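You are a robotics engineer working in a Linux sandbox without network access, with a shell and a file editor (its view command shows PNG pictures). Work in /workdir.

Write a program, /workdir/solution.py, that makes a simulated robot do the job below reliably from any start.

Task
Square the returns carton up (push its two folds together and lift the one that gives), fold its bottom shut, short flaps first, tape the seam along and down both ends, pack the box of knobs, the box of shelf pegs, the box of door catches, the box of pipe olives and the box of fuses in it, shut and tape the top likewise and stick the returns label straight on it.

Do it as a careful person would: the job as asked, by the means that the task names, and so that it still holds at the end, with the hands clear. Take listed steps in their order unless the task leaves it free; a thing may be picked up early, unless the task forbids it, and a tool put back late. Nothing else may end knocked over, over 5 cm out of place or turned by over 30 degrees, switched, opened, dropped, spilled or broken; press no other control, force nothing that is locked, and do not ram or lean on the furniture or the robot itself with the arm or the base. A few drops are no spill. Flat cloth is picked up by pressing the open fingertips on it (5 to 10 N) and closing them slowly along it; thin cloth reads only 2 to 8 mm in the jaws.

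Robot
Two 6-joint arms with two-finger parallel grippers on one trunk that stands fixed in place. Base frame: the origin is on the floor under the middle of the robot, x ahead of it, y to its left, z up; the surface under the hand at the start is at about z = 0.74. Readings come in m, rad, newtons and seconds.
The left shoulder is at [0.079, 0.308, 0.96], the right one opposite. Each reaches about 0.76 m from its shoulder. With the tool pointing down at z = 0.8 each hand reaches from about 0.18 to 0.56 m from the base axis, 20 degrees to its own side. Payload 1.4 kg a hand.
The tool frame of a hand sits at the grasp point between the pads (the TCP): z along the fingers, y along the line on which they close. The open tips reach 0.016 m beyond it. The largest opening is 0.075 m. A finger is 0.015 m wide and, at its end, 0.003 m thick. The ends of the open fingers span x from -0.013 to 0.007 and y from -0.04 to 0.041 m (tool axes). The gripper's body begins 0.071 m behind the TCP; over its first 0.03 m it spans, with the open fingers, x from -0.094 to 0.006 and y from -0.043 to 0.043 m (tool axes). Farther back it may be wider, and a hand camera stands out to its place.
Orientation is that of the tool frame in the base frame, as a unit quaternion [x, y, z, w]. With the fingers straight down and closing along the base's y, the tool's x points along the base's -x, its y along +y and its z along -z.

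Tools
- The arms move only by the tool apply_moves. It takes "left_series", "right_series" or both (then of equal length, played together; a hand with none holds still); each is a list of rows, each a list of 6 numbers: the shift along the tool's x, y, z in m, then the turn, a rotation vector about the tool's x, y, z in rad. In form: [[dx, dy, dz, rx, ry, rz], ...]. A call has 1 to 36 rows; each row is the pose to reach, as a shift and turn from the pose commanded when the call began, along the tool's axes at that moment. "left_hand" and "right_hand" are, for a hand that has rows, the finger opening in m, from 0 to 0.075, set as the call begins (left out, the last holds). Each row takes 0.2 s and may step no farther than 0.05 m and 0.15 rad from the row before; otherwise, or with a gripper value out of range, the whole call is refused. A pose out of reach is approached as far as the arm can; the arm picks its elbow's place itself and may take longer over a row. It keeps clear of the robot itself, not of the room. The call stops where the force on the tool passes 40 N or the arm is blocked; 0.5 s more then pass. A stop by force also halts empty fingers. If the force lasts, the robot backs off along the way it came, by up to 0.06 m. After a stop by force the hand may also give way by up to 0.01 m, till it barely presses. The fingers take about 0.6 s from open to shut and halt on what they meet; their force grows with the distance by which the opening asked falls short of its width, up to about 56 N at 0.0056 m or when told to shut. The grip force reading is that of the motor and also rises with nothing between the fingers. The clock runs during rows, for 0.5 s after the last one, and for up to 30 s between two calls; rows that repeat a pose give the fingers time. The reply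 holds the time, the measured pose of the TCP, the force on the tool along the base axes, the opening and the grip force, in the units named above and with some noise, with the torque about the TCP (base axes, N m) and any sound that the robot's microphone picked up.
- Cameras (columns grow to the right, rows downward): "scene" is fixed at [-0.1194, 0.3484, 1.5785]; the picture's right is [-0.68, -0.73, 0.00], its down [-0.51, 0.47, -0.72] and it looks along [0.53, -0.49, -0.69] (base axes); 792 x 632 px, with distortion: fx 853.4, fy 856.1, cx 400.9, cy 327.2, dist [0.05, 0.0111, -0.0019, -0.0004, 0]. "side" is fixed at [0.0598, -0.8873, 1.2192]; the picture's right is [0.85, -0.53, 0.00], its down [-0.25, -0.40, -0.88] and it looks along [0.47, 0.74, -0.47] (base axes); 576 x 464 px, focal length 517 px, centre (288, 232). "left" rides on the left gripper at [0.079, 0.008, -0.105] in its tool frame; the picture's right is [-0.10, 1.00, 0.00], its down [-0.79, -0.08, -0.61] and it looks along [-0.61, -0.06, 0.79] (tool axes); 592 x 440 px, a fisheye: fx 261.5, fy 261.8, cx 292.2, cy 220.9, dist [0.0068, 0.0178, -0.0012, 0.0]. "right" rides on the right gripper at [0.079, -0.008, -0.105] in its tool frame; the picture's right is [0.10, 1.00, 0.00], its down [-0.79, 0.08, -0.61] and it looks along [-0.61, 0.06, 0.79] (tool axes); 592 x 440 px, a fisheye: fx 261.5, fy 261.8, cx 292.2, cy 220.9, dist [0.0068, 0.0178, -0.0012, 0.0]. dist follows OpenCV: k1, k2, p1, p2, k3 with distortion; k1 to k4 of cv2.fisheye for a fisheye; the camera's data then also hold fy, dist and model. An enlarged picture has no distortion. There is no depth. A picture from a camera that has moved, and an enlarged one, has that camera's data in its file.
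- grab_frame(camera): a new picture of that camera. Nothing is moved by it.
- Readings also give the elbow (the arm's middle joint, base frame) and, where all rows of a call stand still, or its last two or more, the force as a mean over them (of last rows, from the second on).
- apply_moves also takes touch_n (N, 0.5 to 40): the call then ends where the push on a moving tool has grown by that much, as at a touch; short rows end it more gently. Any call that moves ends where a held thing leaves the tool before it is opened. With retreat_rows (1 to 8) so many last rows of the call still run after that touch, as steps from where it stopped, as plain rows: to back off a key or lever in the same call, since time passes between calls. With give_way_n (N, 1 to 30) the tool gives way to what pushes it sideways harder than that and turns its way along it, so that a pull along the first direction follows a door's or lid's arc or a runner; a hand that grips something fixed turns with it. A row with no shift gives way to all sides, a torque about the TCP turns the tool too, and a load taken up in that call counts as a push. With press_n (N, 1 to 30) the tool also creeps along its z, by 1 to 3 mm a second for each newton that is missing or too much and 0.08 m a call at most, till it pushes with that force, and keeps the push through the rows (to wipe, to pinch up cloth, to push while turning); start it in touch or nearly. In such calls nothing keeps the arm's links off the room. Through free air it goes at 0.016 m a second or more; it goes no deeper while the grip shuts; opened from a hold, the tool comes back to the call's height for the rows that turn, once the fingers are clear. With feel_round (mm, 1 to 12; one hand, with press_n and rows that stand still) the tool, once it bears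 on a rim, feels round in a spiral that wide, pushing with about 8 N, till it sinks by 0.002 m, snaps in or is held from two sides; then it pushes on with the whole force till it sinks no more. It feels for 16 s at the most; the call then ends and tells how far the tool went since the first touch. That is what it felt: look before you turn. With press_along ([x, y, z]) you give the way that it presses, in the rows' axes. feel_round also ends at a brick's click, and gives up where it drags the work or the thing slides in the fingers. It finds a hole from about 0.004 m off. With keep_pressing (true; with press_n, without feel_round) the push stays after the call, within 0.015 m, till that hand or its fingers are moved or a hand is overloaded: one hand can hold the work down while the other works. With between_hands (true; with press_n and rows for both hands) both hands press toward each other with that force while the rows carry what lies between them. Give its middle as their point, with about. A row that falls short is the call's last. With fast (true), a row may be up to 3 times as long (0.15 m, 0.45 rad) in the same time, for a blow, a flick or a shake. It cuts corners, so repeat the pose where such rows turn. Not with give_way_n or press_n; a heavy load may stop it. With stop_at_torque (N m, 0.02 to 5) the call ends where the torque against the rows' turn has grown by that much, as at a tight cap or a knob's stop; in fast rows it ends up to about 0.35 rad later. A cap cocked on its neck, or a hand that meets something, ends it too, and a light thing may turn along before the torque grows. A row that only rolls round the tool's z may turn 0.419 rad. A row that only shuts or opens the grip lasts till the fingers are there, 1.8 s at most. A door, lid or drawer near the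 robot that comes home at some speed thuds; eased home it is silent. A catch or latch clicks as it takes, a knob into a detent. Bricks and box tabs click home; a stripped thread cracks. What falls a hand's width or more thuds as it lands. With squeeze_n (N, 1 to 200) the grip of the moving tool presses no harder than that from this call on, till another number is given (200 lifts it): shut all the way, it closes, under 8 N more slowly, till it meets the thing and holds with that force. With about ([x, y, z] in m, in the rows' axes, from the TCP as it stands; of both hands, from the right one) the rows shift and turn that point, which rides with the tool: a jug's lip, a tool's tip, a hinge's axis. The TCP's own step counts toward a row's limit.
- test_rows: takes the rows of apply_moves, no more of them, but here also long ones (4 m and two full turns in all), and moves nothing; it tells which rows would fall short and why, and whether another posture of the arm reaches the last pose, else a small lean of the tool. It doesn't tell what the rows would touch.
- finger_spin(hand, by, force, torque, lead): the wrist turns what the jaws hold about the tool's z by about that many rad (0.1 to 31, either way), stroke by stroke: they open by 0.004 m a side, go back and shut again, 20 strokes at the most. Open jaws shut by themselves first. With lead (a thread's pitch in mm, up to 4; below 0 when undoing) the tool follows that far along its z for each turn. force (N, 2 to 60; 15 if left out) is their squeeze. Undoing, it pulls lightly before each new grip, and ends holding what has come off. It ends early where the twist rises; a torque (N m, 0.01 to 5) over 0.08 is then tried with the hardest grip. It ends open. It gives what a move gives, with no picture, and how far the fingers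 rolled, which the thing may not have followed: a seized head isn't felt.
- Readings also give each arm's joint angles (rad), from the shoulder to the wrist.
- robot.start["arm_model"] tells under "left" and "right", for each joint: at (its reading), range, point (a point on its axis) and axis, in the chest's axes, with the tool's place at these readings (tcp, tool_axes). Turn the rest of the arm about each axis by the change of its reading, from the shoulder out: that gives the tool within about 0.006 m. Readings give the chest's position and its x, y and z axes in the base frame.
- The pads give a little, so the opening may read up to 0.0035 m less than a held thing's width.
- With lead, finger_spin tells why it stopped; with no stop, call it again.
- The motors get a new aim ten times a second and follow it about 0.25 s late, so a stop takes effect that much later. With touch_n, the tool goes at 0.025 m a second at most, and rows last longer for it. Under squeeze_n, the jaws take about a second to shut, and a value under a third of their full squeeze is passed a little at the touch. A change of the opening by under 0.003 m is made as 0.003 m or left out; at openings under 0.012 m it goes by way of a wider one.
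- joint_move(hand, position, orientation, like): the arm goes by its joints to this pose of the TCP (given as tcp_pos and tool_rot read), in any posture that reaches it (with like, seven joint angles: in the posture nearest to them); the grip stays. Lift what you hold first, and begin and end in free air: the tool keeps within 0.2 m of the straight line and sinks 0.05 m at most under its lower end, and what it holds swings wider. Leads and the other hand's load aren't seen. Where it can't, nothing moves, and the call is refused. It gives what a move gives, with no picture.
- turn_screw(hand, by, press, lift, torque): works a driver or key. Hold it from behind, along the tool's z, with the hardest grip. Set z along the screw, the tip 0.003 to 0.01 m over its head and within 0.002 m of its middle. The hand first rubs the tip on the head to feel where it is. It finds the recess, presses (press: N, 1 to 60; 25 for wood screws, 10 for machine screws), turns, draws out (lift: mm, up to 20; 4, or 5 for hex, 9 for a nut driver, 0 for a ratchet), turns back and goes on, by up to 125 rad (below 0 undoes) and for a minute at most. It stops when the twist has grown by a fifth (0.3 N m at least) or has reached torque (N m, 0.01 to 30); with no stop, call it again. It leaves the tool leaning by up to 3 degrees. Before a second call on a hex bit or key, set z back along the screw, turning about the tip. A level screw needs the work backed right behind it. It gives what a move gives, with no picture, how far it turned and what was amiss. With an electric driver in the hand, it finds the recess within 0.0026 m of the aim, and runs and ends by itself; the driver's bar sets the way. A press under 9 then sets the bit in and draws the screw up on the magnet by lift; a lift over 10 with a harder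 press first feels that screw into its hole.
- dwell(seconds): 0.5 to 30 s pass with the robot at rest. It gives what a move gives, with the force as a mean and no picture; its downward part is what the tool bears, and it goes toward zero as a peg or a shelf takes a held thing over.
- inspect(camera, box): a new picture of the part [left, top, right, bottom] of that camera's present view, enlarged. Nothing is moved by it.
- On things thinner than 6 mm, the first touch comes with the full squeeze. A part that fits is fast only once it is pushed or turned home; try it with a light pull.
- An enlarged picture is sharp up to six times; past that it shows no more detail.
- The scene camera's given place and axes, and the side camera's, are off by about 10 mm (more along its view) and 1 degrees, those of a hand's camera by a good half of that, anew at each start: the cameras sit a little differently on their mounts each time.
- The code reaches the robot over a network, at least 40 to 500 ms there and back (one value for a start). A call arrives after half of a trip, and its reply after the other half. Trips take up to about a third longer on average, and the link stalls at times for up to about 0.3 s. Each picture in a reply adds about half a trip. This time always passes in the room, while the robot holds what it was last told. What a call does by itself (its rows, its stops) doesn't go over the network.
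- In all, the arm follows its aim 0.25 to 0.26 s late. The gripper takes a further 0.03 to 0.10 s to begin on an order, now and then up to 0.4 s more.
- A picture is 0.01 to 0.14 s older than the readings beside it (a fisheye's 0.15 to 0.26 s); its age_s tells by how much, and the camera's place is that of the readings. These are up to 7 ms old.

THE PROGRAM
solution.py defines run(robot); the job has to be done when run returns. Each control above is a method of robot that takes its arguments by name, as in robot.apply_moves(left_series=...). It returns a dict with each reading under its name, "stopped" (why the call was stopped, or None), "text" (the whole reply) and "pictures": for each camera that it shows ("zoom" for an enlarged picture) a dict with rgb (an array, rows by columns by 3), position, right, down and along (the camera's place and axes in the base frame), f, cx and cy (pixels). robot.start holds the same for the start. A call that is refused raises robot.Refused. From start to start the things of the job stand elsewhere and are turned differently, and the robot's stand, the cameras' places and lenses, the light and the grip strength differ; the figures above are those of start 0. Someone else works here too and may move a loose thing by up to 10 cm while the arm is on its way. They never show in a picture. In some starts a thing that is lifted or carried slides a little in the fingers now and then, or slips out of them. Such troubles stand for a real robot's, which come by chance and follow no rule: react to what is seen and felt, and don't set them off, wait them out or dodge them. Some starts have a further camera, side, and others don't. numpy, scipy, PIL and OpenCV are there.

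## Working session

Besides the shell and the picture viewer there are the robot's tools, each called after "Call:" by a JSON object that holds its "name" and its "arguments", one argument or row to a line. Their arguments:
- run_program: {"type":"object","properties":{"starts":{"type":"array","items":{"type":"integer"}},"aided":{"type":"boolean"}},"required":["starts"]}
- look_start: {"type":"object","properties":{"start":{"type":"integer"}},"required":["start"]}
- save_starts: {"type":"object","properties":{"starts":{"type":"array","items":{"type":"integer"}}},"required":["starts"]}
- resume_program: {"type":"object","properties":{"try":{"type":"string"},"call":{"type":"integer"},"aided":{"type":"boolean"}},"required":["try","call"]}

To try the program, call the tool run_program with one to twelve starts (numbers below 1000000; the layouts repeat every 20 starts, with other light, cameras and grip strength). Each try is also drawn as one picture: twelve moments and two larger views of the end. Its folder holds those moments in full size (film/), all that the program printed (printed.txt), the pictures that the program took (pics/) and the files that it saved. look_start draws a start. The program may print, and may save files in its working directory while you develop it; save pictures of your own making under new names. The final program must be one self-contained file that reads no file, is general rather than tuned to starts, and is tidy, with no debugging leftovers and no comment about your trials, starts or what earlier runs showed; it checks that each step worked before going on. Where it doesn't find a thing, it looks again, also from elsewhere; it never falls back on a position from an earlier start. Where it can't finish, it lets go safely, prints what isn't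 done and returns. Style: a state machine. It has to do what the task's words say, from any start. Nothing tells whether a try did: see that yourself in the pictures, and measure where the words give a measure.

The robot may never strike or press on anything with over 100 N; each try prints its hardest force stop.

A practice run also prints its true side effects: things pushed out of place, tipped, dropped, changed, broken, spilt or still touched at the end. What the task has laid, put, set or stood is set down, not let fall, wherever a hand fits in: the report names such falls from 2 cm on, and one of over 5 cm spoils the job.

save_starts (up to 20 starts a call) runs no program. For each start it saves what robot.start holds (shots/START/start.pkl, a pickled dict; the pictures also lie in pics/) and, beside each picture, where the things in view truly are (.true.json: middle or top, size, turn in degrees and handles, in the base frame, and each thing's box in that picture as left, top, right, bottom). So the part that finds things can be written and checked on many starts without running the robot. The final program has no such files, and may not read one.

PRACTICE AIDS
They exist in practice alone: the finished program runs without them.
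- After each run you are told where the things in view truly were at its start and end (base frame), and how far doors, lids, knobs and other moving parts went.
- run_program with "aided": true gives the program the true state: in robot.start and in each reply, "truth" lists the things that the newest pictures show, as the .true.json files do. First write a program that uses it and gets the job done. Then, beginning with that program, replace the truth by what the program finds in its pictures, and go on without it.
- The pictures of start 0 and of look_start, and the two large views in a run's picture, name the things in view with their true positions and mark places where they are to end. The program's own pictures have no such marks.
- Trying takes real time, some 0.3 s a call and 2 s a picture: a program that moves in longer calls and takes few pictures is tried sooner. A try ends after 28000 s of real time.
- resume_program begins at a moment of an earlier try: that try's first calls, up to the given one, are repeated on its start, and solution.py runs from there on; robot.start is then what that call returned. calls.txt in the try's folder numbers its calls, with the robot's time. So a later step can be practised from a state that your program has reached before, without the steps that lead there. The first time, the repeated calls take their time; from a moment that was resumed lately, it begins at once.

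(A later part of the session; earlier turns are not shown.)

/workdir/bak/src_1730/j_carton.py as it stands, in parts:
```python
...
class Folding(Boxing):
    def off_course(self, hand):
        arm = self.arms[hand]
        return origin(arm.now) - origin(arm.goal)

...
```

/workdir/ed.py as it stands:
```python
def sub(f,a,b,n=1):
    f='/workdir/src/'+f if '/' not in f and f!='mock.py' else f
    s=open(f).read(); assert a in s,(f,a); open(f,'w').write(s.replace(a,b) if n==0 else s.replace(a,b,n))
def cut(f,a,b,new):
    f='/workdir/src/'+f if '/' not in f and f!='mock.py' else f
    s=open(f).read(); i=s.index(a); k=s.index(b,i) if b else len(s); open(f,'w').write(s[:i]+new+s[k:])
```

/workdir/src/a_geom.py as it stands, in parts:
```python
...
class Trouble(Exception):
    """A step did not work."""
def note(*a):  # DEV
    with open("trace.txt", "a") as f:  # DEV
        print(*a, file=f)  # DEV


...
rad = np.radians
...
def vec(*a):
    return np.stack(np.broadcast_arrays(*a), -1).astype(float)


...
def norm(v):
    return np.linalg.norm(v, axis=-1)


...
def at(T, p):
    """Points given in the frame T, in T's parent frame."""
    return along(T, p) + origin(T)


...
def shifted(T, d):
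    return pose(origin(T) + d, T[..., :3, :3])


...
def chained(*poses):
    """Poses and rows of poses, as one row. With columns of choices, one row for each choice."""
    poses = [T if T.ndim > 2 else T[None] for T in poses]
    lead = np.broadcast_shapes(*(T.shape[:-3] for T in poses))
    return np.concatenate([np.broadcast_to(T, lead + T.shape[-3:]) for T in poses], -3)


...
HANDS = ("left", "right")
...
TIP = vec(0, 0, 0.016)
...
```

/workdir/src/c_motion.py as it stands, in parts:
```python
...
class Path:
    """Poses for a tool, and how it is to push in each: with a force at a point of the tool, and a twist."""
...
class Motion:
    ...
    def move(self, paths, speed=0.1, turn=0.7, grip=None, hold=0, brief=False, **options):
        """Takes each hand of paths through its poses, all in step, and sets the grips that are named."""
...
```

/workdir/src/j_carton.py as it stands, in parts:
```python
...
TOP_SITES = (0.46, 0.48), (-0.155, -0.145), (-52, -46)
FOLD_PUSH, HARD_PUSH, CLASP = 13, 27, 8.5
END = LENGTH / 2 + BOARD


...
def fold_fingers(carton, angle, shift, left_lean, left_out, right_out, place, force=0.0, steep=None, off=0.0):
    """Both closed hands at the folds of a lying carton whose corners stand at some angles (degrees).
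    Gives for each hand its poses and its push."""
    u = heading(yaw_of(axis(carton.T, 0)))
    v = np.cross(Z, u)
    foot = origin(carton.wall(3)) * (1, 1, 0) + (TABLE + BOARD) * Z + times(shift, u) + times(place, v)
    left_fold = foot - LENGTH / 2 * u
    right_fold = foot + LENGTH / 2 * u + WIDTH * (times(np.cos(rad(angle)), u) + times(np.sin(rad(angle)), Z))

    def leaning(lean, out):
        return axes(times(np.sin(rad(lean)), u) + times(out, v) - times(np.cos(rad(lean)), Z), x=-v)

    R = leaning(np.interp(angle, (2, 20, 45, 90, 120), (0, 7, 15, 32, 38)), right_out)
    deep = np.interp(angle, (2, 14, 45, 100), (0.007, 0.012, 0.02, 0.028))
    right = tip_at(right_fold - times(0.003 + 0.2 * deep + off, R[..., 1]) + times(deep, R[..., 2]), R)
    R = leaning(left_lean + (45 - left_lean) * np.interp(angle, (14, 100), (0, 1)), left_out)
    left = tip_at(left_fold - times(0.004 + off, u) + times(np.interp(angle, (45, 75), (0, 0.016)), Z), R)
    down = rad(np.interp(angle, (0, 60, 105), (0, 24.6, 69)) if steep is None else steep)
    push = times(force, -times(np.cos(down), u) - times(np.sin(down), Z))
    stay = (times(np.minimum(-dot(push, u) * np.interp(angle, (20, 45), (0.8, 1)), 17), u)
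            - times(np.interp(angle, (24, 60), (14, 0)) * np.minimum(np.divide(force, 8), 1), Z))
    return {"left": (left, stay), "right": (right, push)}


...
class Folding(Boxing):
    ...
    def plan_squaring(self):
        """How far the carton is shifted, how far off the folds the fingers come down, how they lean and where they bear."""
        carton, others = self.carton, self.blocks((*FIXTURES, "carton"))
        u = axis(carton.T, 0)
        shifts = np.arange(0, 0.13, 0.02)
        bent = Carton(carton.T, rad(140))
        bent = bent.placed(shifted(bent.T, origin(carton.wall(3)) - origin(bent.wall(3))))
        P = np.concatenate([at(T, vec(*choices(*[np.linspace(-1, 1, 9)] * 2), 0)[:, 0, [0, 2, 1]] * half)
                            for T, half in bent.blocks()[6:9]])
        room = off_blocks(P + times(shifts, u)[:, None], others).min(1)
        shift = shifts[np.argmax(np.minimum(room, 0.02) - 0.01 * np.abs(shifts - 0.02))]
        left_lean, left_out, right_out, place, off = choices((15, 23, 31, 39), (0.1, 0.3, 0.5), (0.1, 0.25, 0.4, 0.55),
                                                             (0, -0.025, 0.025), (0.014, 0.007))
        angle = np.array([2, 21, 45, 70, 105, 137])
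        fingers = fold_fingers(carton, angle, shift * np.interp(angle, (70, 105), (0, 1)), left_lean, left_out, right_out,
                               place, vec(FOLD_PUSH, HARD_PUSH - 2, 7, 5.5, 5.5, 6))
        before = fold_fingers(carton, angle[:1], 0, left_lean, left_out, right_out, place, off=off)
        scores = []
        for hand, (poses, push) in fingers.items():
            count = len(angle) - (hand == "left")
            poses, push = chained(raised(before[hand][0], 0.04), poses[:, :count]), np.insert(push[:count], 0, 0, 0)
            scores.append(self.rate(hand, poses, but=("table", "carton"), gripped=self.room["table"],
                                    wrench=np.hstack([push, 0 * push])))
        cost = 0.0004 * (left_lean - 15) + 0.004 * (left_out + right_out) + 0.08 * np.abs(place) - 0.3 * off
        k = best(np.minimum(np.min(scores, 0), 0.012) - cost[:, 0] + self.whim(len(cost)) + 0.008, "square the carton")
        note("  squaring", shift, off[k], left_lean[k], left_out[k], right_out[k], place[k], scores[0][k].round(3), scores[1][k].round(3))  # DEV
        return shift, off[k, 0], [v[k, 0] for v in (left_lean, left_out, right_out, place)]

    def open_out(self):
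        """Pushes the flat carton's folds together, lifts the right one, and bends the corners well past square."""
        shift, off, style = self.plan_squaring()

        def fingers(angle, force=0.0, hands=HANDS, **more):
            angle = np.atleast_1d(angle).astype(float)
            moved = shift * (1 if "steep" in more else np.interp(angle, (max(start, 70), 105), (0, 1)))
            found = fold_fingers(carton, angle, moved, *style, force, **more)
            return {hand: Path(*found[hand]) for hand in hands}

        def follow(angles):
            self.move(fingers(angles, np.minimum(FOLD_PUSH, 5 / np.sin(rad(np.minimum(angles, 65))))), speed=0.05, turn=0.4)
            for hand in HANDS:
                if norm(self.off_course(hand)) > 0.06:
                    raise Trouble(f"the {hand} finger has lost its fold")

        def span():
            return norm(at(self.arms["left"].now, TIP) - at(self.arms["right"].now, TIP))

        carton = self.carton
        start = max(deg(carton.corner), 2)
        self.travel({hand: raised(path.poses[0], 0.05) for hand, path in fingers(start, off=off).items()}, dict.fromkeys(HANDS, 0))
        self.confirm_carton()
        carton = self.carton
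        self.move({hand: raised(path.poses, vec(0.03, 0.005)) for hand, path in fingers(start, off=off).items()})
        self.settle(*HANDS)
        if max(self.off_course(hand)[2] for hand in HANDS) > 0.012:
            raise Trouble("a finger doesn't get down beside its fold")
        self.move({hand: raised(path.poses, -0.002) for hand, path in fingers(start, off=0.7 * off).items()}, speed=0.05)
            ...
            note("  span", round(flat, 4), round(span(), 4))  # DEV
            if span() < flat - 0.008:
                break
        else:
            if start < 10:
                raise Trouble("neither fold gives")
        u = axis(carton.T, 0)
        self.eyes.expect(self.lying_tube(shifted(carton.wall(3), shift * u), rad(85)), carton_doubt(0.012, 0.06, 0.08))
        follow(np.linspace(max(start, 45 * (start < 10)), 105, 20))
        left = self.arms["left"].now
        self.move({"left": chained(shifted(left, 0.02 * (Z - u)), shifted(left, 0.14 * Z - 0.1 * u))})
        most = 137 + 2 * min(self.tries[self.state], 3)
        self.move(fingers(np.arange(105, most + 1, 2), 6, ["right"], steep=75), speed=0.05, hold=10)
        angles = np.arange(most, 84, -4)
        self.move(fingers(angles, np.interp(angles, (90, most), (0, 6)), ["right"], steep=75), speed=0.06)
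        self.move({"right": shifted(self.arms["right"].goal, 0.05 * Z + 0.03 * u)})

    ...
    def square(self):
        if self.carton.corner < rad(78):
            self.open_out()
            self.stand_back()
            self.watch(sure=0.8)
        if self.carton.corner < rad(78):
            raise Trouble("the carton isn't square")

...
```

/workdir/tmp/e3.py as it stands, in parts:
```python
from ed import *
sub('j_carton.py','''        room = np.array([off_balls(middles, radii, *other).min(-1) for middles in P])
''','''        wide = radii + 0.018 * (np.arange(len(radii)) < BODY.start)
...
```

View /workdir/tmp/a.png

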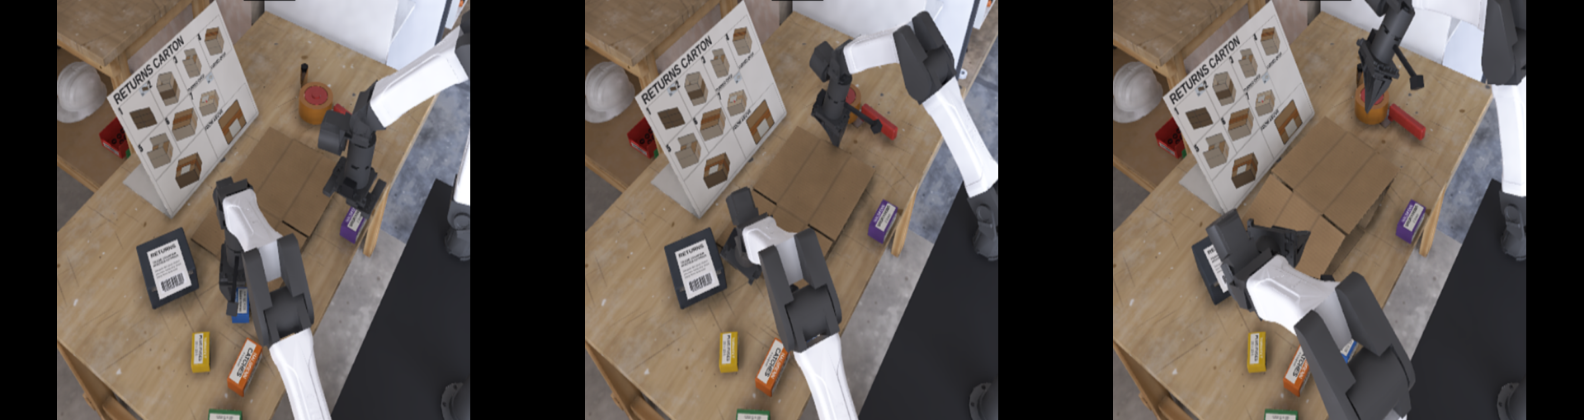

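```bash
cd /workdir && ./py - <<'E'
from ed import *
f='j_carton.py'
sub(f,'FOLD_PUSH, HARD_PUSH, CLASP = 13, 27, 8.5\n','FOLD_PUSH, HARD_PUSH, CLASP = 13, 27, 8.5\nSHIFT_AT = 66\n')
sub(f,'np.interp(angle, (14, 100), (0, 1)), left_out)','np.interp(angle, (SHIFT_AT - 6, 100), (0, 1)), left_out)')
cut(f,'        angle = np.array([2, 21, 45, 70, 105, 137])','        before = fold_fingers(','''        angle = np.array([2, 21, 45, SHIFT_AT, SHIFT_AT, 85, 105, 105, 137])
        moved = shift * vec(0, 0, 0, 0, 1, 1, 1, 1, 1) - vec(0, 0, 0, 0.008, 0.01, 0.02, 0.03, 0, 0)
        fingers = fold_fingers(carton, angle, moved, left_lean, left_out, right_out, place,
                               vec(FOLD_PUSH, HARD_PUSH - 2, 7, 5.5, 5.5, 5.5, 5.5, 5.5, 6))
''')
cut(f,'        """Pushes the flat carton\'s folds together','        carton = self.carton\n        start =','''        """Pushes the flat carton's folds together, lifts the right one, and bends the corners well past square.
        Half open, the carton is shifted to where it has room for that."""
        shift, off, style = self.plan_squaring()

        def fingers(angle, force=0.0, moved=0.0, hands=HANDS, **more):
            found = fold_fingers(carton, np.atleast_1d(angle).astype(float), moved, *style, force, **more)
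            return {hand: Path(*found[hand]) for hand in hands}

        def follow(angles, moved=0.0):
            force = np.minimum(FOLD_PUSH, 5 / np.sin(rad(np.minimum(angles, 65))))
            self.move(fingers(angles, force, moved), speed=0.05, turn=0.4)
            for hand in HANDS:
                if norm(self.off_course(hand)) > 0.07:
                    raise Trouble(f"the {hand} finger has lost its fold")

        def span():
            return norm(at(self.arms["left"].now, TIP) - at(self.arms["right"].now, TIP))

''')
cut(f,'        follow(np.linspace(max(start, 45 * (start < 10)), 105, 20))','        self.move({"right": shifted(self.arms["right"].goal, 0.05 * Z + 0.03 * u)})','''        first, pause = 45 if start < 10 else start, max(start, SHIFT_AT)
        follow(np.hstack([np.linspace(first, pause, 8), np.linspace(pause, 105, 14)]), shift * np.repeat((0, 1), (8, 14)))
        for _ in range(2):
            lag = (self.off_course("right") - self.off_course("left")) @ u
            note("  lag", round(lag, 4), round(span(), 4))  # DEV
            if span() > SQUARE_SPAN:
                arm = self.arms["left"]
                self.move({"left": Path(shifted(arm.goal, 0.015 * u + 0.006 * Z), arm.wrench[:3])}, speed=0.05)
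        left = self.arms["left"].now
        self.move({"left": chained(shifted(left, 0.02 * (Z - u)), shifted(left, 0.14 * Z - 0.1 * u))})
        most = 137 + 2 * min(self.tries[self.state], 3)
        self.move(fingers(np.arange(105, most + 1, 2), 6, shift, ["right"], steep=75), speed=0.05, hold=10)
        angles = np.arange(most, 84, -4)
        self.move(fingers(angles, np.interp(angles, (90, most), (0, 6)), shift, ["right"], steep=75), speed=0.06)
''')
E
for r in 062 063 065 068; do for f in runs/${r}_start*/trace.txt; do grep -A1 -m1 "  span" $f | tail -1 | sed "s|^|$f |; s/runs.//; s/.trace.txt//; s/F=[^ ]* w=0//g" | cut -c1-150; done; done; grep -n "^TIP\|^def tip_at" -A3 src/*.py | head -20
```

```text
062_start100     [87] t=125.5 l p=[410,-91,751] e=[-4,29,-13] a=6  r p=[444,-359,922] e=[-1,-16,20] a=5 
062_start103     [98] t=169.0 l p=[353,-64,750] e=[-10,28,-14] a=7  r p=[447,-316,922] e=[3,-14,19] a=5 
062_start106     [111] t=164.1 l p=[398,-89,750] e=[-10,22,-14] a=5  r p=[517,-322,922] e=[8,-11,18] a=3 
062_start112     [270] t=452.8 l p=[458,-149,750] e=[3,26,-12] a=5  r p=[446,-408,920] e=[-2,-9,17] a=4 
062_start113     [77] t=120.4 l p=[327,-33,750] e=[-10,25,-14] a=6  r p=[386,-290,921] e=[2,-12,18] a=5 
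062_start121     [119] t=187.3 l p=[449,-207,746] e=[-1,24,-17] a=6  r p=[498,-463,922] e=[4,-13,18] a=4 
062_start124     [123] t=165.6 l p=[320,-143,746] e=[-8,29,-18] a=7  r p=[399,-398,920] e=[2,-12,17] a=4 
062_start125     [123] t=154.5 l p=[419,-50,752] e=[-3,29,-12] a=6  r p=[422,-316,922] e=[-3,-12,19] a=4 
062_start128     [103] t=174.9 l p=[499,-46,751] e=[0,64,-12] a=8  r p=[512,-343,919] e=[0,-9,17] a=1  | stopped: stopped in row 15 (left hand): the f
062_start131     [65] t=89.5 l p=[364,26,748] e=[-13,25,-15] a=7  r p=[456,-218,919] e=[3,-7,16] a=3 
062_start134     [171] t=220.8 l p=[516,-105,747] e=[1,27,-16] a=5  r p=[523,-362,921] e=[-2,-6,18] a=3 
063_start141     [113] t=177.4 l p=[421,-204,750] e=[-2,30,-19] a=7  r p=[465,-488,923] e=[0,-34,19] a=3  | stopped: stopped in row 20 (left hand): th
063_start146     [112] t=179.1 l p=[397,-90,751] e=[-11,22,-20] a=6  r p=[518,-324,924] e=[7,-13,20] a=5 
063_start150     [75] t=149.5 l p=[415,-54,750] e=[-5,26,-20] a=7  r p=[423,-316,924] e=[-1,-10,21] a=4 
063_start152     [132] t=198.0 l p=[486,-152,750] e=[4,27,-20] a=6  r p=[468,-410,921] e=[-5,-7,18] a=3 
063_start155     [88] t=126.1 l p=[357,-88,751] e=[-6,27,-20] a=7  r p=[387,-351,920] e=[-1,-13,17] a=4 
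063_start157     [78] t=122.5 l p=[476,-129,753] e=[18,31,-17] a=6  r p=[376,-381,919] e=[-4,-12,16] a=3 
063_start160     [81] t=107.3 l p=[404,-97,751] e=[-8,25,-20] a=7  r p=[443,-356,923] e=[1,-11,20] a=4 
063_start165     [87] t=136.3 l p=[421,-53,754] e=[1,28,-17] a=6  r p=[421,-315,920] e=[-2,-9,17] a=3 
063_start169     [151] t=226.6 l p=[444,-50,749] e=[-2,29,-22] a=7  r p=[435,-317,926] e=[1,-14,23] a=4 
063_start176     [82] t=116.7 l p=[513,-77,751] e=[4,24,-18] a=6  r p=[461,-327,922] e=[-5,-6,19] a=2 
063_start178     [87] t=154.9 l p=[529,-90,753] e=[8,32,-18] a=6  r p=[527,-360,919] e=[1,-12,16] a=3 
063_start179     [106] t=158.0 l p=[531,-51,750] e=[6,29,-19] a=6  r p=[458,-316,928] e=[-9,-20,24] a=6 
065_start181     [124] t=171.0 l p=[429,-216,754] e=[2,21,-15] a=5  r p=[474,-461,919] e=[6,-5,15] a=3 
065_start187     [94] t=152.1 l p=[342,-76,752] e=[-14,28,-19] a=8  r p=[459,-319,921] e=[2,-14,18] a=4 
065_start189     [124] t=195.6 l p=[449,-52,751] e=[3,28,-20] a=6  r p=[435,-313,924] e=[0,-8,20] a=3 
065_start193     [85] t=134.0 l p=[324,-31,751] e=[-11,31,-19] a=8  r p=[384,-294,922] e=[2,-12,19] a=5 
065_start195     [90] t=141.4 l p=[355,-85,752] e=[-9,28,-19] a=7  r p=[386,-349,920] e=[-2,-12,17] a=4 
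065_start197     [77] t=134.5 l p=[494,-76,751] e=[9,29,-19] a=6  r p=[401,-328,920] e=[-8,-12,17] a=5 
065_start200     [84] t=126.7 l p=[404,-92,751] e=[-6,31,-20] a=7  r p=[439,-356,922] e=[1,-11,19] a=4 
065_start202     [126] t=189.3 l p=[440,-55,750] e=[-13,20,-21] a=7  r p=[532,-305,923] e=[4,-18,20] a=5 
065_start206     [124] t=177.7 l p=[400,-89,750] e=[-9,22,-21] a=6  r p=[519,-321,923] e=[8,-11,19] a=4 
065_start212     [121] t=161.1 l p=[457,-148,752] e=[4,28,-18] a=6  r p=[441,-408,916] e=[-4,-8,13] a=3 
065_start216     [82] t=139.9 l p=[512,-74,750] e=[3,25,-20] a=5  r p=[468,-323,918] e=[0,-4,15] a=2 
065_start219     [101] t=178.1 l p=[527,-64,757] e=[4,15,-13] a=4  r p=[465,-298,920] e=[-1,-2,16] a=2 
068_start223     [130] t=194.5 l p=[351,-66,751] e=[-14,24,-19] a=7  r p=[447,-313,921] e=[2,-13,18] a=5 
068_start224     [142] t=177.5 l p=[317,-140,751] e=[-9,32,-19] a=9  r p=[394,-400,919] e=[1,-13,17] a=4 
068_start226     [138] t=172.2 l p=[398,-91,751] e=[-12,22,-20] a=6  r p=[516,-324,923] e=[4,-11,19] a=4 
068_start228     [102] t=151.0 l p=[543,-62,756] e=[19,50,-14] a=12  r p=[535,-353,916] e=[0,-17,13] a=4 
068_start231     [173] t=227.1 l p=[361,25,750] e=[-17,24,-21] a=7  r p=[460,-219,924] e=[5,-9,21] a=4 
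068_start233     [122] t=185.8 l p=[322,-34,750] e=[-11,28,-21] a=8  r p=[383,-296,922] e=[3,-14,19] a=4 
068_start237     [115] t=173.9 l p=[479,-124,751] e=[22,35,-19] a=7  r p=[375,-382,919] e=[-5,-12,16] a=4 
068_start238     [117] t=147.3 l p=[514,-96,750] e=[3,28,-19] a=6  r p=[522,-354,918] e=[1,-6,15] a=2 
068_start245     [104] t=135.3 l p=[414,-56,751] e=[-7,24,-20] a=6  r p=[422,-314,920] e=[-3,-8,17] a=3 
068_start247     [120] t=142.6 l p=[341,-80,751] e=[-17,23,-20] a=7  r p=[463,-322,925] e=[3,-17,22] a=5 
068_start250     [101] t=129.6 l p=[418,-58,750] e=[-3,26,-20] a=7  r p=[422,-319,922] e=[-1,-10,19] a=3 
src/a_geom.py:198:TIP = vec(0, 0, 0.016)
src/a_geom.py-199-HAND_CAMERA = pose((0.079, 0, -0.105), axes(vec(-0.61, 0, 0.79), x=Y))
src/a_geom.py-200-
src/a_geom.py-201-HAND_BALLS = np.array([(-0.044, 0, -0.166, 0.036), (-0.044, 0, -0.128, 0.034), (-0.044, 0, -0.092, 0.036),
--
src/a_geom.py:314:def tip_at(p, R):
src/a_geom.py-315-    """The tool's pose with its fingertips at p."""
src/a_geom.py-316-    return pose(p - R @ TIP, R)
```

```bash
cd /workdir && ./py - <<'E'
from ed import *
f='j_carton.py'
cut(f,'        for _ in range(2):\n            lag =','        left = self.arms["left"].now\n','''        lag = (self.off_course("right") - self.off_course("left")) @ u
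        note("  lag", round(lag, 4))  # DEV
        if lag > 0.05:
            self.move(fingers(105, 5.5, shift + min(lag - 0.03, 0.035), ["left"]), speed=0.05)
''')
E
sed -n 1,400p src/g_bench.py
```

```text
# ----------------------------------------------------------------------------
# What all steps share: looking, making way, picking up and putting down.
# ----------------------------------------------------------------------------
SURE = 0.66


class Moved(Trouble):
    """A thing is not where it was when the step was planned."""


def best(score, why, least=0.0):
    """The index of the best of some choices, if that is good enough."""
    k = int(np.argmax(score))
    note(f"  plan {why}: {score[k]:.4f} ({int((score > least).sum())} of {len(score)})")  # DEV
    if score[k] < least:
        raise Trouble(f"the arms can't {why}")
    return k


def hovering(T, by=0.06):
    """A tool drawn off its work, half up and half back."""
    return shifted(T, times(by, unit(Z - axis(T, 2))))


def over(T, by):
    """The same, but in the plane of the jaws."""
    up = Z - times(axis(T, 1) @ Z, axis(T, 1))
    return shifted(T, times(by, unit(up - axis(T, 2))))


def gazes(target, distances):
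    """Tool poses from which a hand's camera has a point in plain sight, beside the fingers."""
    azimuth, height, roll, far = choices(rad(np.arange(0, 360, 20)), rad([28, 42, 56, 70, 84]),
                                         rad(np.arange(0, 360, 30)), distances)
    ray = aimed(azimuth, math.pi / 2 - height, roll)
    return pose(target - times(far, ray[..., 2]), ray @ rot(X, rad(-22))) @ inv(HAND_CAMERA)


def downward(Q, poses):
    """The worth of looking from above."""
    return 3 * along(poses @ HAND_CAMERA, rot(X, rad(22))[:, 2]) @ -Z


class Bench(Motion):
    """The robot at its bench, and what it knows of the things there."""

    def __init__(self, robot):
        super().__init__(robot)
        self.things = {}
        self.holding = {}
        self.taken_from = {}

    @property
    def carton(self):
        return self.eyes.carton

    def whim(self, shape):
        """A little chance for the scores of some choices, so that a step that failed is tried another way."""
        tries = self.tries[self.state]
        return 0.002 * min(tries, 3) * np.random.default_rng(tries).random(shape)

    def enter(self, name, thing):
        """Notes where a thing lies."""
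        self.things[name] = thing
        self.room[name] = thing.bounds()

    def screens(self, *but):
        """What may hide a thing from a camera."""
        return self.blocks((*FIXTURES, "card", "unseen", *but))

    def swept(self, hand, poses, width=0.0):
        """The balls of an arm in all of some poses."""
        middles, radii = self.arms[hand].balls(self.arms[hand].linkage.inverse(poses.reshape(-1, 4, 4))[0], width)
        return middles.reshape(-1, 3), np.tile(radii, len(middles))

    def vantage(self, hand, target, other, distances=(0.3, 0.38, 0.46), worth=None, solid=()):
        """A pose near the present one from which to look at a point, clear of the other arm's balls.
        Where there is none, the hand's parking pose."""
        arm = self.arms[hand]
        poses = gazes(target, distances)
        room = self.rate(hand, poses, arm.width, solid=solid, held=arm.held, other=other and (other[0], other[1] + 0.012))
        poses, room = poses[room > 0.01, 0], room[room > 0.01]
        if not len(poses):
            return PARKED[hand]
        Q = arm.linkage.inverse(poses)[0]
        score = 60 * np.minimum(room, 0.03) - 0.5 * joint_distance(Q, arm.joints) + 0.8 * axis(poses, 2) @ -Z
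        score += 3 * np.minimum(SIDE[hand] * (origin(poses)[:, 1] - target[1]), 0.2)
        return poses[np.argmax(score + (worth(Q, poses) if worth else 0))]

    def approach(self, hand, poses, width=None, margin=0.025, sweep=()):
        """Takes a hand to the first of some poses. Before that, the other arm gets out of the way of all
        of them, and of the blocks that the work will sweep through."""
        arm, idle, poses = self.arms[hand], self.arms[OTHER[hand]], poses.reshape(-1, 4, 4)
        widest, sweep = max(arm.width, width or 0), [(T, half + 0.02) for T, half in sweep]
        way = self.way(hand, poses[0], widest, None, margin / 2)
        middles, radii = self.swept(hand, poses if way is None else chained(arm.linkage.forward(way[::-3]), poses), widest)
        if gaps_of(idle.balls(), [*self.blocks(FIXTURES), *sweep], other=(middles, radii + 0.015)) < 0.01:
            aside = self.vantage(idle.hand, origin(self.carton.T), (middles, radii + 0.012), solid=sweep)
            blocked = self.ways({idle.hand: aside}, {idle.hand: idle.width}, margin) is None
            self.travel(PARKED if blocked else {idle.hand: aside})
        self.travel({hand: poses[0]}, None if width is None else {hand: width}, margin)

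    def retreat(self, hands):
        """Draws some hands off their work, each the way that is the freest and keeps off the other arm."""
        paths = {}
        for arm in map(self.arms.get, hands):
            T, other = arm.goal, self.arms[OTHER[arm.hand]]
            home, away = (unit(way * (1, 1, 0)) for way in (SHOULDER[arm.hand] - origin(T), origin(T) - origin(other.goal)))
            ways = chained(hovering(T), backed(T, 0.05), raised(T, 0.06), shifted(T, 0.04 * (Z + [home, away])), raised(T, 0.02))
            apart = off_balls(*arm.balls(arm.linkage.inverse(ways)[0]), *other.balls())
            score = np.minimum(self.rate(arm.hand, ways[:, None], arm.width, held=arm.held), 0.02) + 0.5 * np.minimum(apart, 0.035)
            paths[arm.hand] = ways[np.argmax(score)]
        if paths:
            self.move(paths, speed=0.12)

    def make_way(self, hand, blocks):
        """Parks an arm if it is in one of some blocks."""
        if gaps_of(self.arms[hand].balls(), blocks) < 0:
            self.travel({hand: PARKED[hand]})

    def face(self, hand, points, normal, least):
        """Takes a hand's camera to where it sees some points of a surface, near enough to its normal (a cosine)."""
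        def worth(Q, poses):
            eyes = origin(poses @ HAND_CAMERA)
            return 10 * (np.minimum(unit(eyes - middle) @ normal, least) - screened(eyes[:, None], points, self.carton.blocks()).mean(1))

        middle = points.mean(0)
        self.travel({hand: self.vantage(hand, middle, self.arms[OTHER[hand]].balls(), (0.22, 0.28, 0.36), worth)})

    def stand_back(self, hands=HANDS):
        """Takes hands to where they see the carton."""
        def worth(Q, poses):
            """The arm is not to hide the carton from the scene camera."""
            middles, radii = self.arms[hand].balls(Q)
            return 300 * self.whim(len(Q)) - 2.5 * behind(origin(self.eyes.fixed["scene"].T), points, middles, radii).mean(-1)

        target, points, goals = origin(self.carton.T), corners(self.carton.blocks()[1::3] + self.carton.blocks()[::3]), {}
        for hand in hands:
            other = OTHER[hand]
            balls = self.swept(other, goals[other], OPEN) if other in goals else self.arms[other].balls()
            goals[hand] = self.vantage(hand, target, balls, worth=worth)
        self.travel(goals)

    def views(self, P, hands=HANDS):
        """New views of some points, from the fixed cameras and from the hands that face them."""
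        views = [self.eyes.take(name, P) for name in self.eyes.fixed]
        for arm in map(self.arms.get, hands):
            rays = unit(at(inv(arm.linkage.camera(arm.joints)), P))
            if np.mean((rays[:, 2] > 0.55) & (rays[:, 1] < 0.3)) > 0.15:
                views.append(self.eyes.take(arm.hand))
        return views

    def shapes(self):
        """The shapes that the carton may have come to."""
        return [self.carton]

    def watch(self, hands=HANDS, sure=0.68):
        """Looks at the carton. Where too little of its outline is as expected, searches for it, also in other shapes."""
        views, others = self.views(corners(self.carton.blocks()), hands), self.screens("carton")
        fit = self.eyes.fit(views, others)
        self.show("watch", views, fit)  # DEV
        if fit.share < sure:
            views = [self.eyes.take(name) for name in self.eyes.fixed] + [view for view in views if view.camera in HANDS]
            fit = self.seek(views, others, self.shapes(), fit)
        fit = self.unfold(views, others, fit)
        if fit.share < 0.5 or fit.count < 40:
            raise Trouble("the carton isn't seen")
        self.eyes.believe(fit)
        for view, T in zip(views, fit.cameras):
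            view.T = T
        self.views_seen = views

    def seek(self, views, others, shapes, fit):
        """The best fit of the carton in any of some shapes, anywhere near."""
        loose = carton_doubt(0.01, 0.06, 0.1, dict.fromkeys(range(4), 0.15), height=0.003)
        known = self.eyes.carton, self.eyes.cov.copy()
        for shape, reach, turn in [(shape, *how) for how in ((0.14, 36), (0.2, 88)) for shape in shapes]:
            if turn > 36 and fit.share > 0.65:
                break
            for guess in search(views[-3:], shape, reach, rad(np.arange(-turn, turn + 1, 4)), 3):
                self.eyes.expect(guess, loose)
                trial = self.eyes.fit(views, others, starts=(16, 4))
                if trial.evidence > fit.evidence + 10:
                    fit, known = trial, (guess, self.eyes.cov.copy())
            if fit.share > 0.85:
                break
        self.eyes.carton, self.eyes.cov = known
        self.show("seek", views, fit)  # DEV
        return fit

    def unfold(self, views, others, fit):
        """A better fit, where one of the upper flaps stands otherwise than it was thought to."""
        met, carton = np.concatenate(fit.met), fit.thing
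        for side in range(4):
            own = met[fit.part == 3 * side + 1]
            if len(own) < 6 or np.mean(own > 0.3) > 0.45:
                continue
            angles = rad(np.arange(-20, 116 if self.state > State.STAND else 32, 4))
            scores = [sum(evidence(Outline(view, carton.folded([side], angle), others).met(1.5)) for view in views)
                      for angle in angles]
            carton = carton.folded([side], angles[int(np.argmax(scores))])
        if max(abs(angle - fit.thing.flaps[key]) for key, angle in carton.flaps.items()) < rad(6):
            return fit
        known = self.eyes.carton, self.eyes.cov.copy()
        self.eyes.expect(carton, carton_doubt(0.004, 0.03, 0.03, dict.fromkeys(range(4), 0.06), height=0.002))
        trial = self.eyes.fit(views, others, starts=(8, 1))
        self.show("unfold", views, trial)  # DEV
        if trial.evidence > fit.evidence + 5:
            return trial
        self.eyes.carton, self.eyes.cov = known
        return fit

    def confirm_carton(self, hands=HANDS):
        """Looks at the carton once more before touching it."""
        before = self.carton.T
        self.eyes.loosen(carton_doubt(0.003, 0.015, 0.005))
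        self.watch(hands)
        distance, angle = gap(before, self.carton.T)
        if distance > 0.02 or angle > 0.15:
            raise Moved("the carton has moved")

    def find(self, name):
        """Searches the table for a thing, from one place after another."""
        thing, hunch, likely = self.things[name], None, None
        middle = at(thing.T, thing.heart)
        self.room.pop(name, None)
        for reach, offset in ((0.15, NOWHERE), (0.2, 0.05 * X), (0.2, -0.05 * X), (0.7, 0.15 * Y), (0.7, -0.15 * Y), (0.7, 0.1 * X)):
            target = at(hunch.T, hunch.heart) if hunch else middle + offset
            hand = "left" if target[1] > -0.1 else "right"
            self.make_way(OTHER[hand], [block(pose(target + 0.2 * Z), 0.2, 0.2, 0.4)])
            self.travel({hand: self.vantage(hand, target, self.arms[OTHER[hand]].balls(), (0.24, 0.3, 0.38), downward)})
            views = [self.eyes.take(camera) for camera in (*self.eyes.fixed, hand)]
            spans = [np.clip(middle[i] + vec(-reach, reach), *limits) for i, limits in enumerate(self.table)]
            found, merit = self.eyes.locate(thing.postures(), views, *spans, self.screens())
            self.show("find " + name, views, self.eyes.last)  # DEV
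            again = found and hunch and gap(found.T, hunch.T)[0] < 0.012
            if merit > SURE and (again or np.array_equal(found.size, thing.postures()[0].size)):
                return self.enter(name, found)
            hunch, likely = (None, found) if again else (found, likely)
        self.enter(name, likely or thing)
        if not likely:
            raise Trouble(f"the {name} can't be found")

    def confirm(self, name, hand):
        """Looks at a thing from close by, before it is touched or after it has been put down."""
        thing = self.things[name]
        views = self.views(corners(thing.bounds()), [hand])
        fit = self.eyes.refine(thing, views, doubt(0.005, 0.1, 0.003), self.screens(name), starts=(30, 4, 1))
        self.show("confirm " + name, views, fit)  # DEV
        if fit.merit > 0.58:
            self.enter(name, fit.thing.placed(level(fit.thing.T, origin(thing.T)[2])))
        else:
            self.find(name)
        distance, angle = gap(thing.T, self.things[name].T)
        return distance < 0.02 and angle < 0.3

    def grasp(self, hand, name, grip, opening, skew=0.0, squeeze=None):
        """Grips a thing with the tool at a pose in the thing's frame; a skewed grip turns it into line."""
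        def place():
            return self.things[name].T @ pose(R=rot(Z, skew)) @ grip

        self.approach(hand, chained(over(place(), 0.07), place()), opening)
        arm = self.arms[hand]
        if not self.confirm(name, hand) or arm.linkage.inverse(over(place(), vec(0.04, 0)))[1].min() < 0:
            raise Moved(f"the {name} isn't where it was thought to be")
        thing = self.things[name]
        self.taken_from.setdefault(name, thing.T)
        self.move({hand: over(place(), 0.04)})
        self.settle(hand)
        self.move({hand: place()}, speed=0.07)
        self.settle(hand)
        off = self.off_course(hand)
        if off[2] > 0.008 or abs(off @ axis(arm.goal, 1)) > 0.01 or norm(off) > 0.016:
            self.move({hand: over(place(), 0.05)})
            raise Trouble(f"the {hand} hand doesn't get down round the {name}")
        self.grip({hand: 0}, squeeze_n=squeeze or thing.squeeze)
        across, size = np.abs(axis(grip, 1)), 2 * thing.bounds()[0][1]
        if not size[np.argmax(across)] - 0.008 < arm.width < across @ size + 0.008:
            raise Trouble(f"the {hand} hand has missed the {name}")
        balls = thing.balls()
        arm.take(thing.weight, at(inv(grip), thing.middle), np.column_stack([at(inv(grip), balls[:, :3]), balls[:, 3]]))
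        self.holding[hand] = name, grip, arm.width
        del self.room[name]

    def pick(self, hand, name, grip, opening, skew=0.0):
        self.grasp(hand, name, grip, opening, skew)
        self.move({hand: over(self.arms[hand].goal, 0.05)})
        self.check_hold(hand)

    def check_hold(self, hand):
        name, _, width = self.holding[hand]
        if self.arms[hand].width < width - self.things[name].play:
            raise Slipped(f"the {name} has slipped in the {hand} hand")

    def release(self, hand, place, opening):
        """Opens the hand where the thing that it holds has come to rest."""
        name = self.holding.pop(hand)[0]
        self.arms[hand].let_go()
        self.grip({hand: opening})
        self.enter(name, self.things[name].placed(place))

    def put(self, hand, place, opening):
        """Carries what a hand holds to a place on the table and leaves it there."""
        T = place @ self.holding[hand][1]
        self.approach(hand, chained(over(T, 0.05), T), margin=0.018)
        self.check_hold(hand)
        self.move({hand: chained(raised(T, 0.02), raised(T, 0.008))})
        self.leave(hand, place, opening)

    def leave(self, hand, place, opening):
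        name, grip, _ = self.holding[hand]
        self.move({hand: raised(place @ grip, -0.003)}, speed=0.04)
        self.release(hand, place, opening)
        self.move({hand: over(place @ grip, vec(0.03, 0.07))}, speed=0.15, hold=1)
        self.confirm(name, hand)

    def room_at(self, thing, places, but=(), also=()):
        """How far a thing would be from everything else at some places; below zero also where it overhangs."""
        P = at(places[:, None], spread(thing.placed(pose()).bounds()))
        foot, (low, high) = P[:, -25:, :2], np.transpose(self.table)
        room = np.minimum(foot - low, high - foot).min((1, 2)) - 0.005
        on = room > 0
        room[on] = off_blocks(P[on], [*self.blocks((*FIXTURES, *but)), *also]).min(1)
        return room
```

```bash
cd /workdir && sed -n 1,215p src/f_eyes.py; cat rv.py
```

```text
# ----------------------------------------------------------------------------
# Knowing where things are. One Kalman filter holds the errors of both arms and of the fixed cameras,
# and the carton, which is what they are measured by.
# ----------------------------------------------------------------------------
SPAN = {"left": slice(0, 19), "right": slice(19, 38), "scene": slice(38, 44), "side": slice(44, 50)}
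CARTON = slice(50, 65)
ARM_USUAL = np.append(np.zeros(17), (0.08, 0.15))
ARM_DOUBT = np.concatenate([[0.025, 0.025, 0.012], [0.015] * 2, rad([1, 1, 1, 4, 2, 4]), [0.006] * 3, [0.01] * 3, [0.035, 0.06]])
CAMERA_DOUBT = vec(0.012, 0.012, 0.012, 0.015, 0.015, 0.015)
HAND_PLAY = vec(0.0015, 0.0015, 0.0015, 0.004, 0.004, 0.004)


def arm_covariance(hand):
    """An arm's errors turn its tool by some degrees, but where it works they shift it by only some millimetres."""
    Q = AS_READ[hand].inverse(pose((0.36, 0.3 * SIDE[hand], 0.88), aimed(0, 0)))[0]
    H = columns(*(origin(Linkage(hand, 1e-5 * e).forward(Q) - AS_READ[hand].forward(Q)) / 1e-5 for e in np.eye(19)))
    cov = np.diag(ARM_DOUBT ** 2)
    return cov - cov @ H.T @ np.linalg.solve(H @ cov @ H.T + 0.005 ** 2 * np.eye(3), H @ cov)


def doubt(shift, turn, height=0.001, tilt=0.004):
    """How far off a pose may be."""
    return vec(shift, shift, height, tilt, tilt, turn)


def carton_doubt(shift, turn, shear=0.02, flaps=None, **more):
    """How far off the carton may be; flaps tells it for some of those at its upper end."""
    return np.concatenate([doubt(shift, turn, **more), [shear], [(flaps or {}).get(side, 0.03) for side in range(4)], [0.02] * 4])


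def ground(x_range, y_range, z, step):
    """A level grid of points."""
    xs, ys = (np.arange(low, high + 1e-6, step) for low, high in (x_range, y_range))
    return vec(xs[:, None], ys, z)


def mosaic(views, P, colour, blocks=(), steep=0):
    """How much of a colour the views see at each of some points. With steep, views from above count for more."""
    total, count = np.zeros((2, *P.shape[:-1]))
    for view in views:
        tones, seen = view.sample(P, blocks)
        seen = seen * unit(origin(view.T) - P)[..., 2] ** steep
        total, count = total + colour(tones) * seen, count + seen
    return total / (count + 0.2)


class Eyes:
    def __init__(self, motion):
        self.motion, self.arms = motion, motion.arms
        self.errors = np.concatenate([ARM_USUAL, ARM_USUAL, np.zeros(12)])
        self.correct_arms()
        self.cov = block_diag(*map(arm_covariance, HANDS), *[np.diag(CAMERA_DOUBT ** 2)] * 2, np.zeros((15, 15)))
        self.carton, self.casts = None, {}
        pictures = motion.robot.start["pictures"]
        self.fixed = {name: self.view(pictures[name], name) for name in ("scene", "side") if name in pictures}
        if self.fixed.get("side") and getattr(motion.robot, "no_side", False): del self.fixed["side"]  # DEV

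    def take(self, camera, P=None):
        """A new view; with some points, an enlarged one that holds them."""
        if P is None:
            reply = self.motion.robot.grab_frame(camera=camera)
        else:
            whole = self.aligned(self.fixed[camera])
            uv = whole.project(P)
            middle = np.clip((uv.min(0) + uv.max(0)) / 2, 0, whole.size)
            half = whole.size * np.clip((np.ptp(uv, axis=0) / whole.size).max() / 2 + 0.06, 0.1, 0.5)
            middle = np.clip(middle, half, whole.size - half)
            reply = self.motion.robot.inspect(camera=camera, box=[int(v) for v in (*middle - half, *middle + half)])
        self.truth = {t["name"]: t for t in reply.get("truth", [])}  # DEV
        return self.view(next(iter(reply["pictures"].values())), camera)

    def view(self, picture, camera):
        view = View(picture, camera)
        view.tone -= self.casts.get(camera, 0)
        view.cast = self.casts.get(camera, 0)  # DEV
        view.arms = {hand: (arm.joints, arm.width, arm.held) for hand, arm in self.arms.items()}
        if camera in HANDS:
            view.mounted = inv(self.arms[camera].reported) @ view.given
        view.call = self.motion.calls()  # DEV
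        return self.aligned(view)

    def balance(self, views):
        """Takes each camera's colour cast, as the flat carton shows it, out of these views and all later ones."""
        P = raised(level(self.carton.T, TABLE), 0.011) @ pose(ground((-0.18, 0.18), (-0.11, 0.11), 0, 0.01))
        for camera in {view.camera for view in views}:
            own = [view for view in views if view.camera == camera]
            tones = np.vstack([tones[seen] for tones, seen in (view.sample(origin(P)) for view in own)])
            self.casts[camera] = (np.median(tones, 0) - KRAFT_TONE) * (0, 1, 1) if len(tones) > 100 else NOWHERE
            for view in own:
                view.tone -= self.casts[camera]
                view.cast = self.casts[camera]  # DEV

    @staticmethod
    def camera(view, errors):
        if view.camera in HANDS:
            return Linkage(view.camera, errors).camera(view.arms[view.camera][0], view.mounted)
        return nudged(view.given, errors)

    def aligned(self, view):
        """The view with its camera, and the robot in it, where they are now thought to have been."""
        view.T = self.camera(view, self.errors[SPAN[view.camera]])
        balls = {hand: np.column_stack(self.arms[hand].linkage.balls(*state)) for hand, state in view.arms.items()}
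        view.screen = np.vstack([np.delete(b, CAMERA, 0) if hand == view.camera else b for hand, b in balls.items()])
        return view

    def expect(self, carton, sigma):
        """Says where the carton should be now, and how far off that may be."""
        self.carton = carton
        self.cov[CARTON], self.cov[:, CARTON] = 0, 0
        self.cov[CARTON, CARTON] = np.diag(sigma ** 2)
        self.motion.room["carton"] = carton.blocks()

    def loosen(self, sigma):
        self.cov[CARTON, CARTON] += np.diag(sigma ** 2)

    def fit(self, views, others=(), **options):
        """The carton fitted to some views, without yet being believed."""
        M = np.zeros((6 * len(views) + 15, len(self.cov)))
        M[-15:, CARTON] = np.eye(15)
        play = np.zeros(len(M))
        for i, view in enumerate(map(self.aligned, views)):
            errors = self.errors[SPAN[view.camera]]
            moved = np.array([self.camera(view, errors + 1e-5 * e) for e in np.eye(len(errors))])
            M[6 * i:6 * i + 6, SPAN[view.camera]] = nudge_between(view.T, moved).T / 1e-5
            play[6 * i:6 * i + 6] = HAND_PLAY * (1 if view.camera in HANDS else 0.15)
        cov = M @ self.cov @ M.T + np.diag(play ** 2 + 1e-11)
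        fit = Fit(views, self.carton, cov, others, **options)
        fit.M, fit.cov = M, cov
        return fit

    def believe(self, fit):
        spread = self.cov @ fit.M.T
        self.errors = self.errors + (spread @ np.linalg.solve(fit.cov, fit.change))[:CARTON.start]
        told = np.linalg.solve(np.eye(len(fit.cov)) + fit.information @ fit.cov, fit.information)
        self.cov -= spread @ (told + told.T) @ spread.T / 2
        self.carton = fit.thing
        self.motion.room["carton"] = self.carton.blocks()
        self.correct_arms()

    def correct_arms(self):
        for hand, arm in self.arms.items():
            arm.linkage = Linkage(hand, self.errors[SPAN[hand]])

    def pin(self):
        """Lets the carton's present place and heading define the frame that everything is counted in."""
        known = CARTON.start + np.array([0, 1, 5])
        self.cov -= self.cov[:, known] @ np.linalg.solve(self.cov[np.ix_(known, known)], self.cov[known])

    def gains(self, hand, Q):
        """How much a look from each of some postures would tell of an arm's errors."""
        errors = self.errors[SPAN[hand]]
        moved = np.array([Linkage(hand, errors + 1e-5 * e).camera(Q) for e in np.eye(len(errors))])
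        M = np.moveaxis(nudge_between(Linkage(hand, errors).camera(Q), moved) / 1e-5 / (2 * HAND_PLAY), 0, -1)
        return np.linalg.slogdet(np.eye(6) + M @ self.cov[SPAN[hand], SPAN[hand]] @ np.swapaxes(M, 1, 2))[1]

    def refine(self, thing, views, sigma, others=(), **options):
        """A thing other than the carton, fitted to the views that show it best."""
        P = corners(thing.blocks())
        rays = np.array([origin(view.T) for view in views]) - P.mean(0)
        worth = np.array([view.sample(P, others)[1].mean() ** 3 * math.sqrt(view.f[0]) for view in views])
        worth *= (0.3 + np.abs(unit(rays)[:, 2])) / norm(rays)
        views = [views[i] for i in np.argsort(-worth)[:3] if worth[i] >= 0.4 * worth.max()]
        play = [HAND_PLAY * (0.4 if view.camera in HANDS else 1) for view in views]
        return Fit(views, thing, np.diag(np.concatenate([*play, sigma]) ** 2), others, **options)

    def candidates(self, thing, views, x_range, y_range, others):
        """Fits of a thing where its colour shows within some bounds, at its height and turned any way."""
        step, z = 0.005, origin(thing.T)[2]
        P = ground(x_range, y_range, z, step)
        shown = mosaic(views, P, thing.colour, others, 3)
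        blobs = ndimage.gaussian_filter(shown, 0.018 / step) - ndimage.gaussian_filter(shown, 0.06 / step)
        peaks = np.flatnonzero((blobs == ndimage.maximum_filter(blobs, 13)) & (blobs > max(0.01, 0.3 * blobs.max())))
        centred = thing.placed(pose(-thing.heart))
        body = np.concatenate([at(T, np.hstack(choices(*[np.linspace(-0.9, 0.9, 6)] * 2, [0])) * half)
                               for T, half in centred.blocks()[:2]])
        line = np.arange(-8, 9) * step
        dx, dy, yaw = choices(line, line, np.arange(0, thing.period, rad(10)))
        cells = np.moveaxis(at(lying(dx, dy, 0, yaw), body)[..., :2] / step + 50, -1, 0)
        fits = []
        for x, y, _ in P.reshape(-1, 3)[peaks[np.argsort(-blobs.flat[peaks])[:3]]]:
            patch = np.array([ground((x - 0.25, x + 0.25), (y - 0.25, y + 0.25), z + k * thing.size[2], step) for k in (-0.4, 0.4)])
            cover = ndimage.map_coordinates(mosaic(views, patch, thing.surface, others, 3).mean(0), cells, order=1).mean(1)
            for _ in range(4):
                k = int(np.argmax(cover))
                guess = thing.placed(lying(x + dx[k, 0], y + dy[k, 0], z, yaw[k, 0]) @ centred.T)
                fits.append(self.refine(guess, views, doubt(0.006, 0.12), others, starts=(16, 4)))
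                cover[((np.hypot(dx - dx[k], dy - dy[k]) < 0.016) & (np.abs(wrap(yaw - yaw[k], thing.period)) < 0.4))[:, 0]] = 0
            if max(fit.merit for fit in fits) > 0.7:
                break
        return fits

    def locate(self, postures, views, x_range, y_range, others):
        """A thing found in one of its postures, of which the first is the likely one, or None; and how sure that is."""
        best, merit = None, 0.46
        for thing in postures:
            fits = self.candidates(thing, views, x_range, y_range, others)
            if fits:
                guess = max(fits, key=lambda fit: (fit.merit - 0.3) * math.sqrt(fit.count)).thing
                fit = max((self.refine(guess.placed(guess.T @ pose(guess.heart, rot(Z, turn)) @ pose(-guess.heart)), views,
                                       doubt(0.004, 0.1), others, starts=(16, 1)) for turn in (0, -0.35, 0.35)),
                          key=lambda fit: fit.merit)
                if fit.merit > (merit + 0.04 if thing is postures[0] else max(merit + 0.08, 0.76)):
                    best, merit = thing.placed(level(fit.thing.T, origin(thing.T)[2])), fit.merit
                    self.last = fit  # DEV
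            if merit > 0.88:
                break
        if not best: self.last = None  # DEV
        return best, merit
"""review helpers: from rv import *; job,views,fit=see('051',5,'0036')"""
import sys,os,glob,pickle
sys.path.insert(0,'/workdir')
exec(''.join(open(f).read() for f in sorted(glob.glob('/workdir/src/*.py'))))
def note(*a): print(*a)
class R0:
    Refused=Exception
def rundir(run,start): return glob.glob(f'/workdir/runs/{run}*_start{start}')[0]
def see(run,start,call,k=0):
    f=sorted(glob.glob(f'{rundir(run,start)}/see/{int(call):04d}_*.pkl'))[k]
    d=pickle.load(open(f,'rb'));job=revive(d['job'],R0());views=unplain(d['views'])
    for v,im in zip(views,d['images']):
        v.rgb=cv2.imdecode(im,1);v.tone=np.log(cv2.GaussianBlur(v.rgb.astype(np.float32),(0,0),0.7)+8)@TONES
        R=pickle.load(open('/workdir/tmp/tones.pkl','rb'))
        v.tone-=v.cast if hasattr(v,'cast') else (R[start,v.camera]['kraft']-KRAFT_TONE)*(0,1,1) if (start,v.camera) in R else 0
    return job,views,unplain(d['fit'])
def cp(run,start,call): return revive(pickle.load(open(glob.glob(f'{rundir(run,start)}/cp_{int(call):04d}_*')[0],'rb'))['job'],R0())
def tile(ims,cols,w=520,out='/workdir/tmp/a.png'):
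    ims=[cv2.resize(i,(w,int(w*ims[0].shape[0]/ims[0].shape[1])),interpolation=cv2.INTER_AREA if i.shape[1]>w else cv2.INTER_CUBIC) for i in ims]
    ims+=[0*ims[0]]*(-len(ims)%cols)
    cv2.imwrite(out,np.vstack([np.hstack(ims[i:i+cols]) for i in range(0,len(ims),cols)])[:,:,::-1])
def mark(im,uv,c=(0,255,0),s=1,o=(0,0),r=2):
    for p in np.reshape(uv,(-1,2)): cv2.circle(im,tuple((((p-o+0.5)*s-0.5)*16).astype(int).tolist()),int(16*r),c,-1,cv2.LINE_AA,4)
def pic(run,start,call):
    d=rundir(run,start);calls=[int(l.split()[0]) for l in open(d+'/calls.txt') if 'grab_frame' in l or 'inspect' in l]
    fs=sorted(glob.glob(d+'/pics/*.png'),key=lambda f:int(os.path.basename(f).split('_')[0]))[-len(calls):]
    return cv2.imread(fs[calls.index(call)])[:,:,::-1].copy()
```

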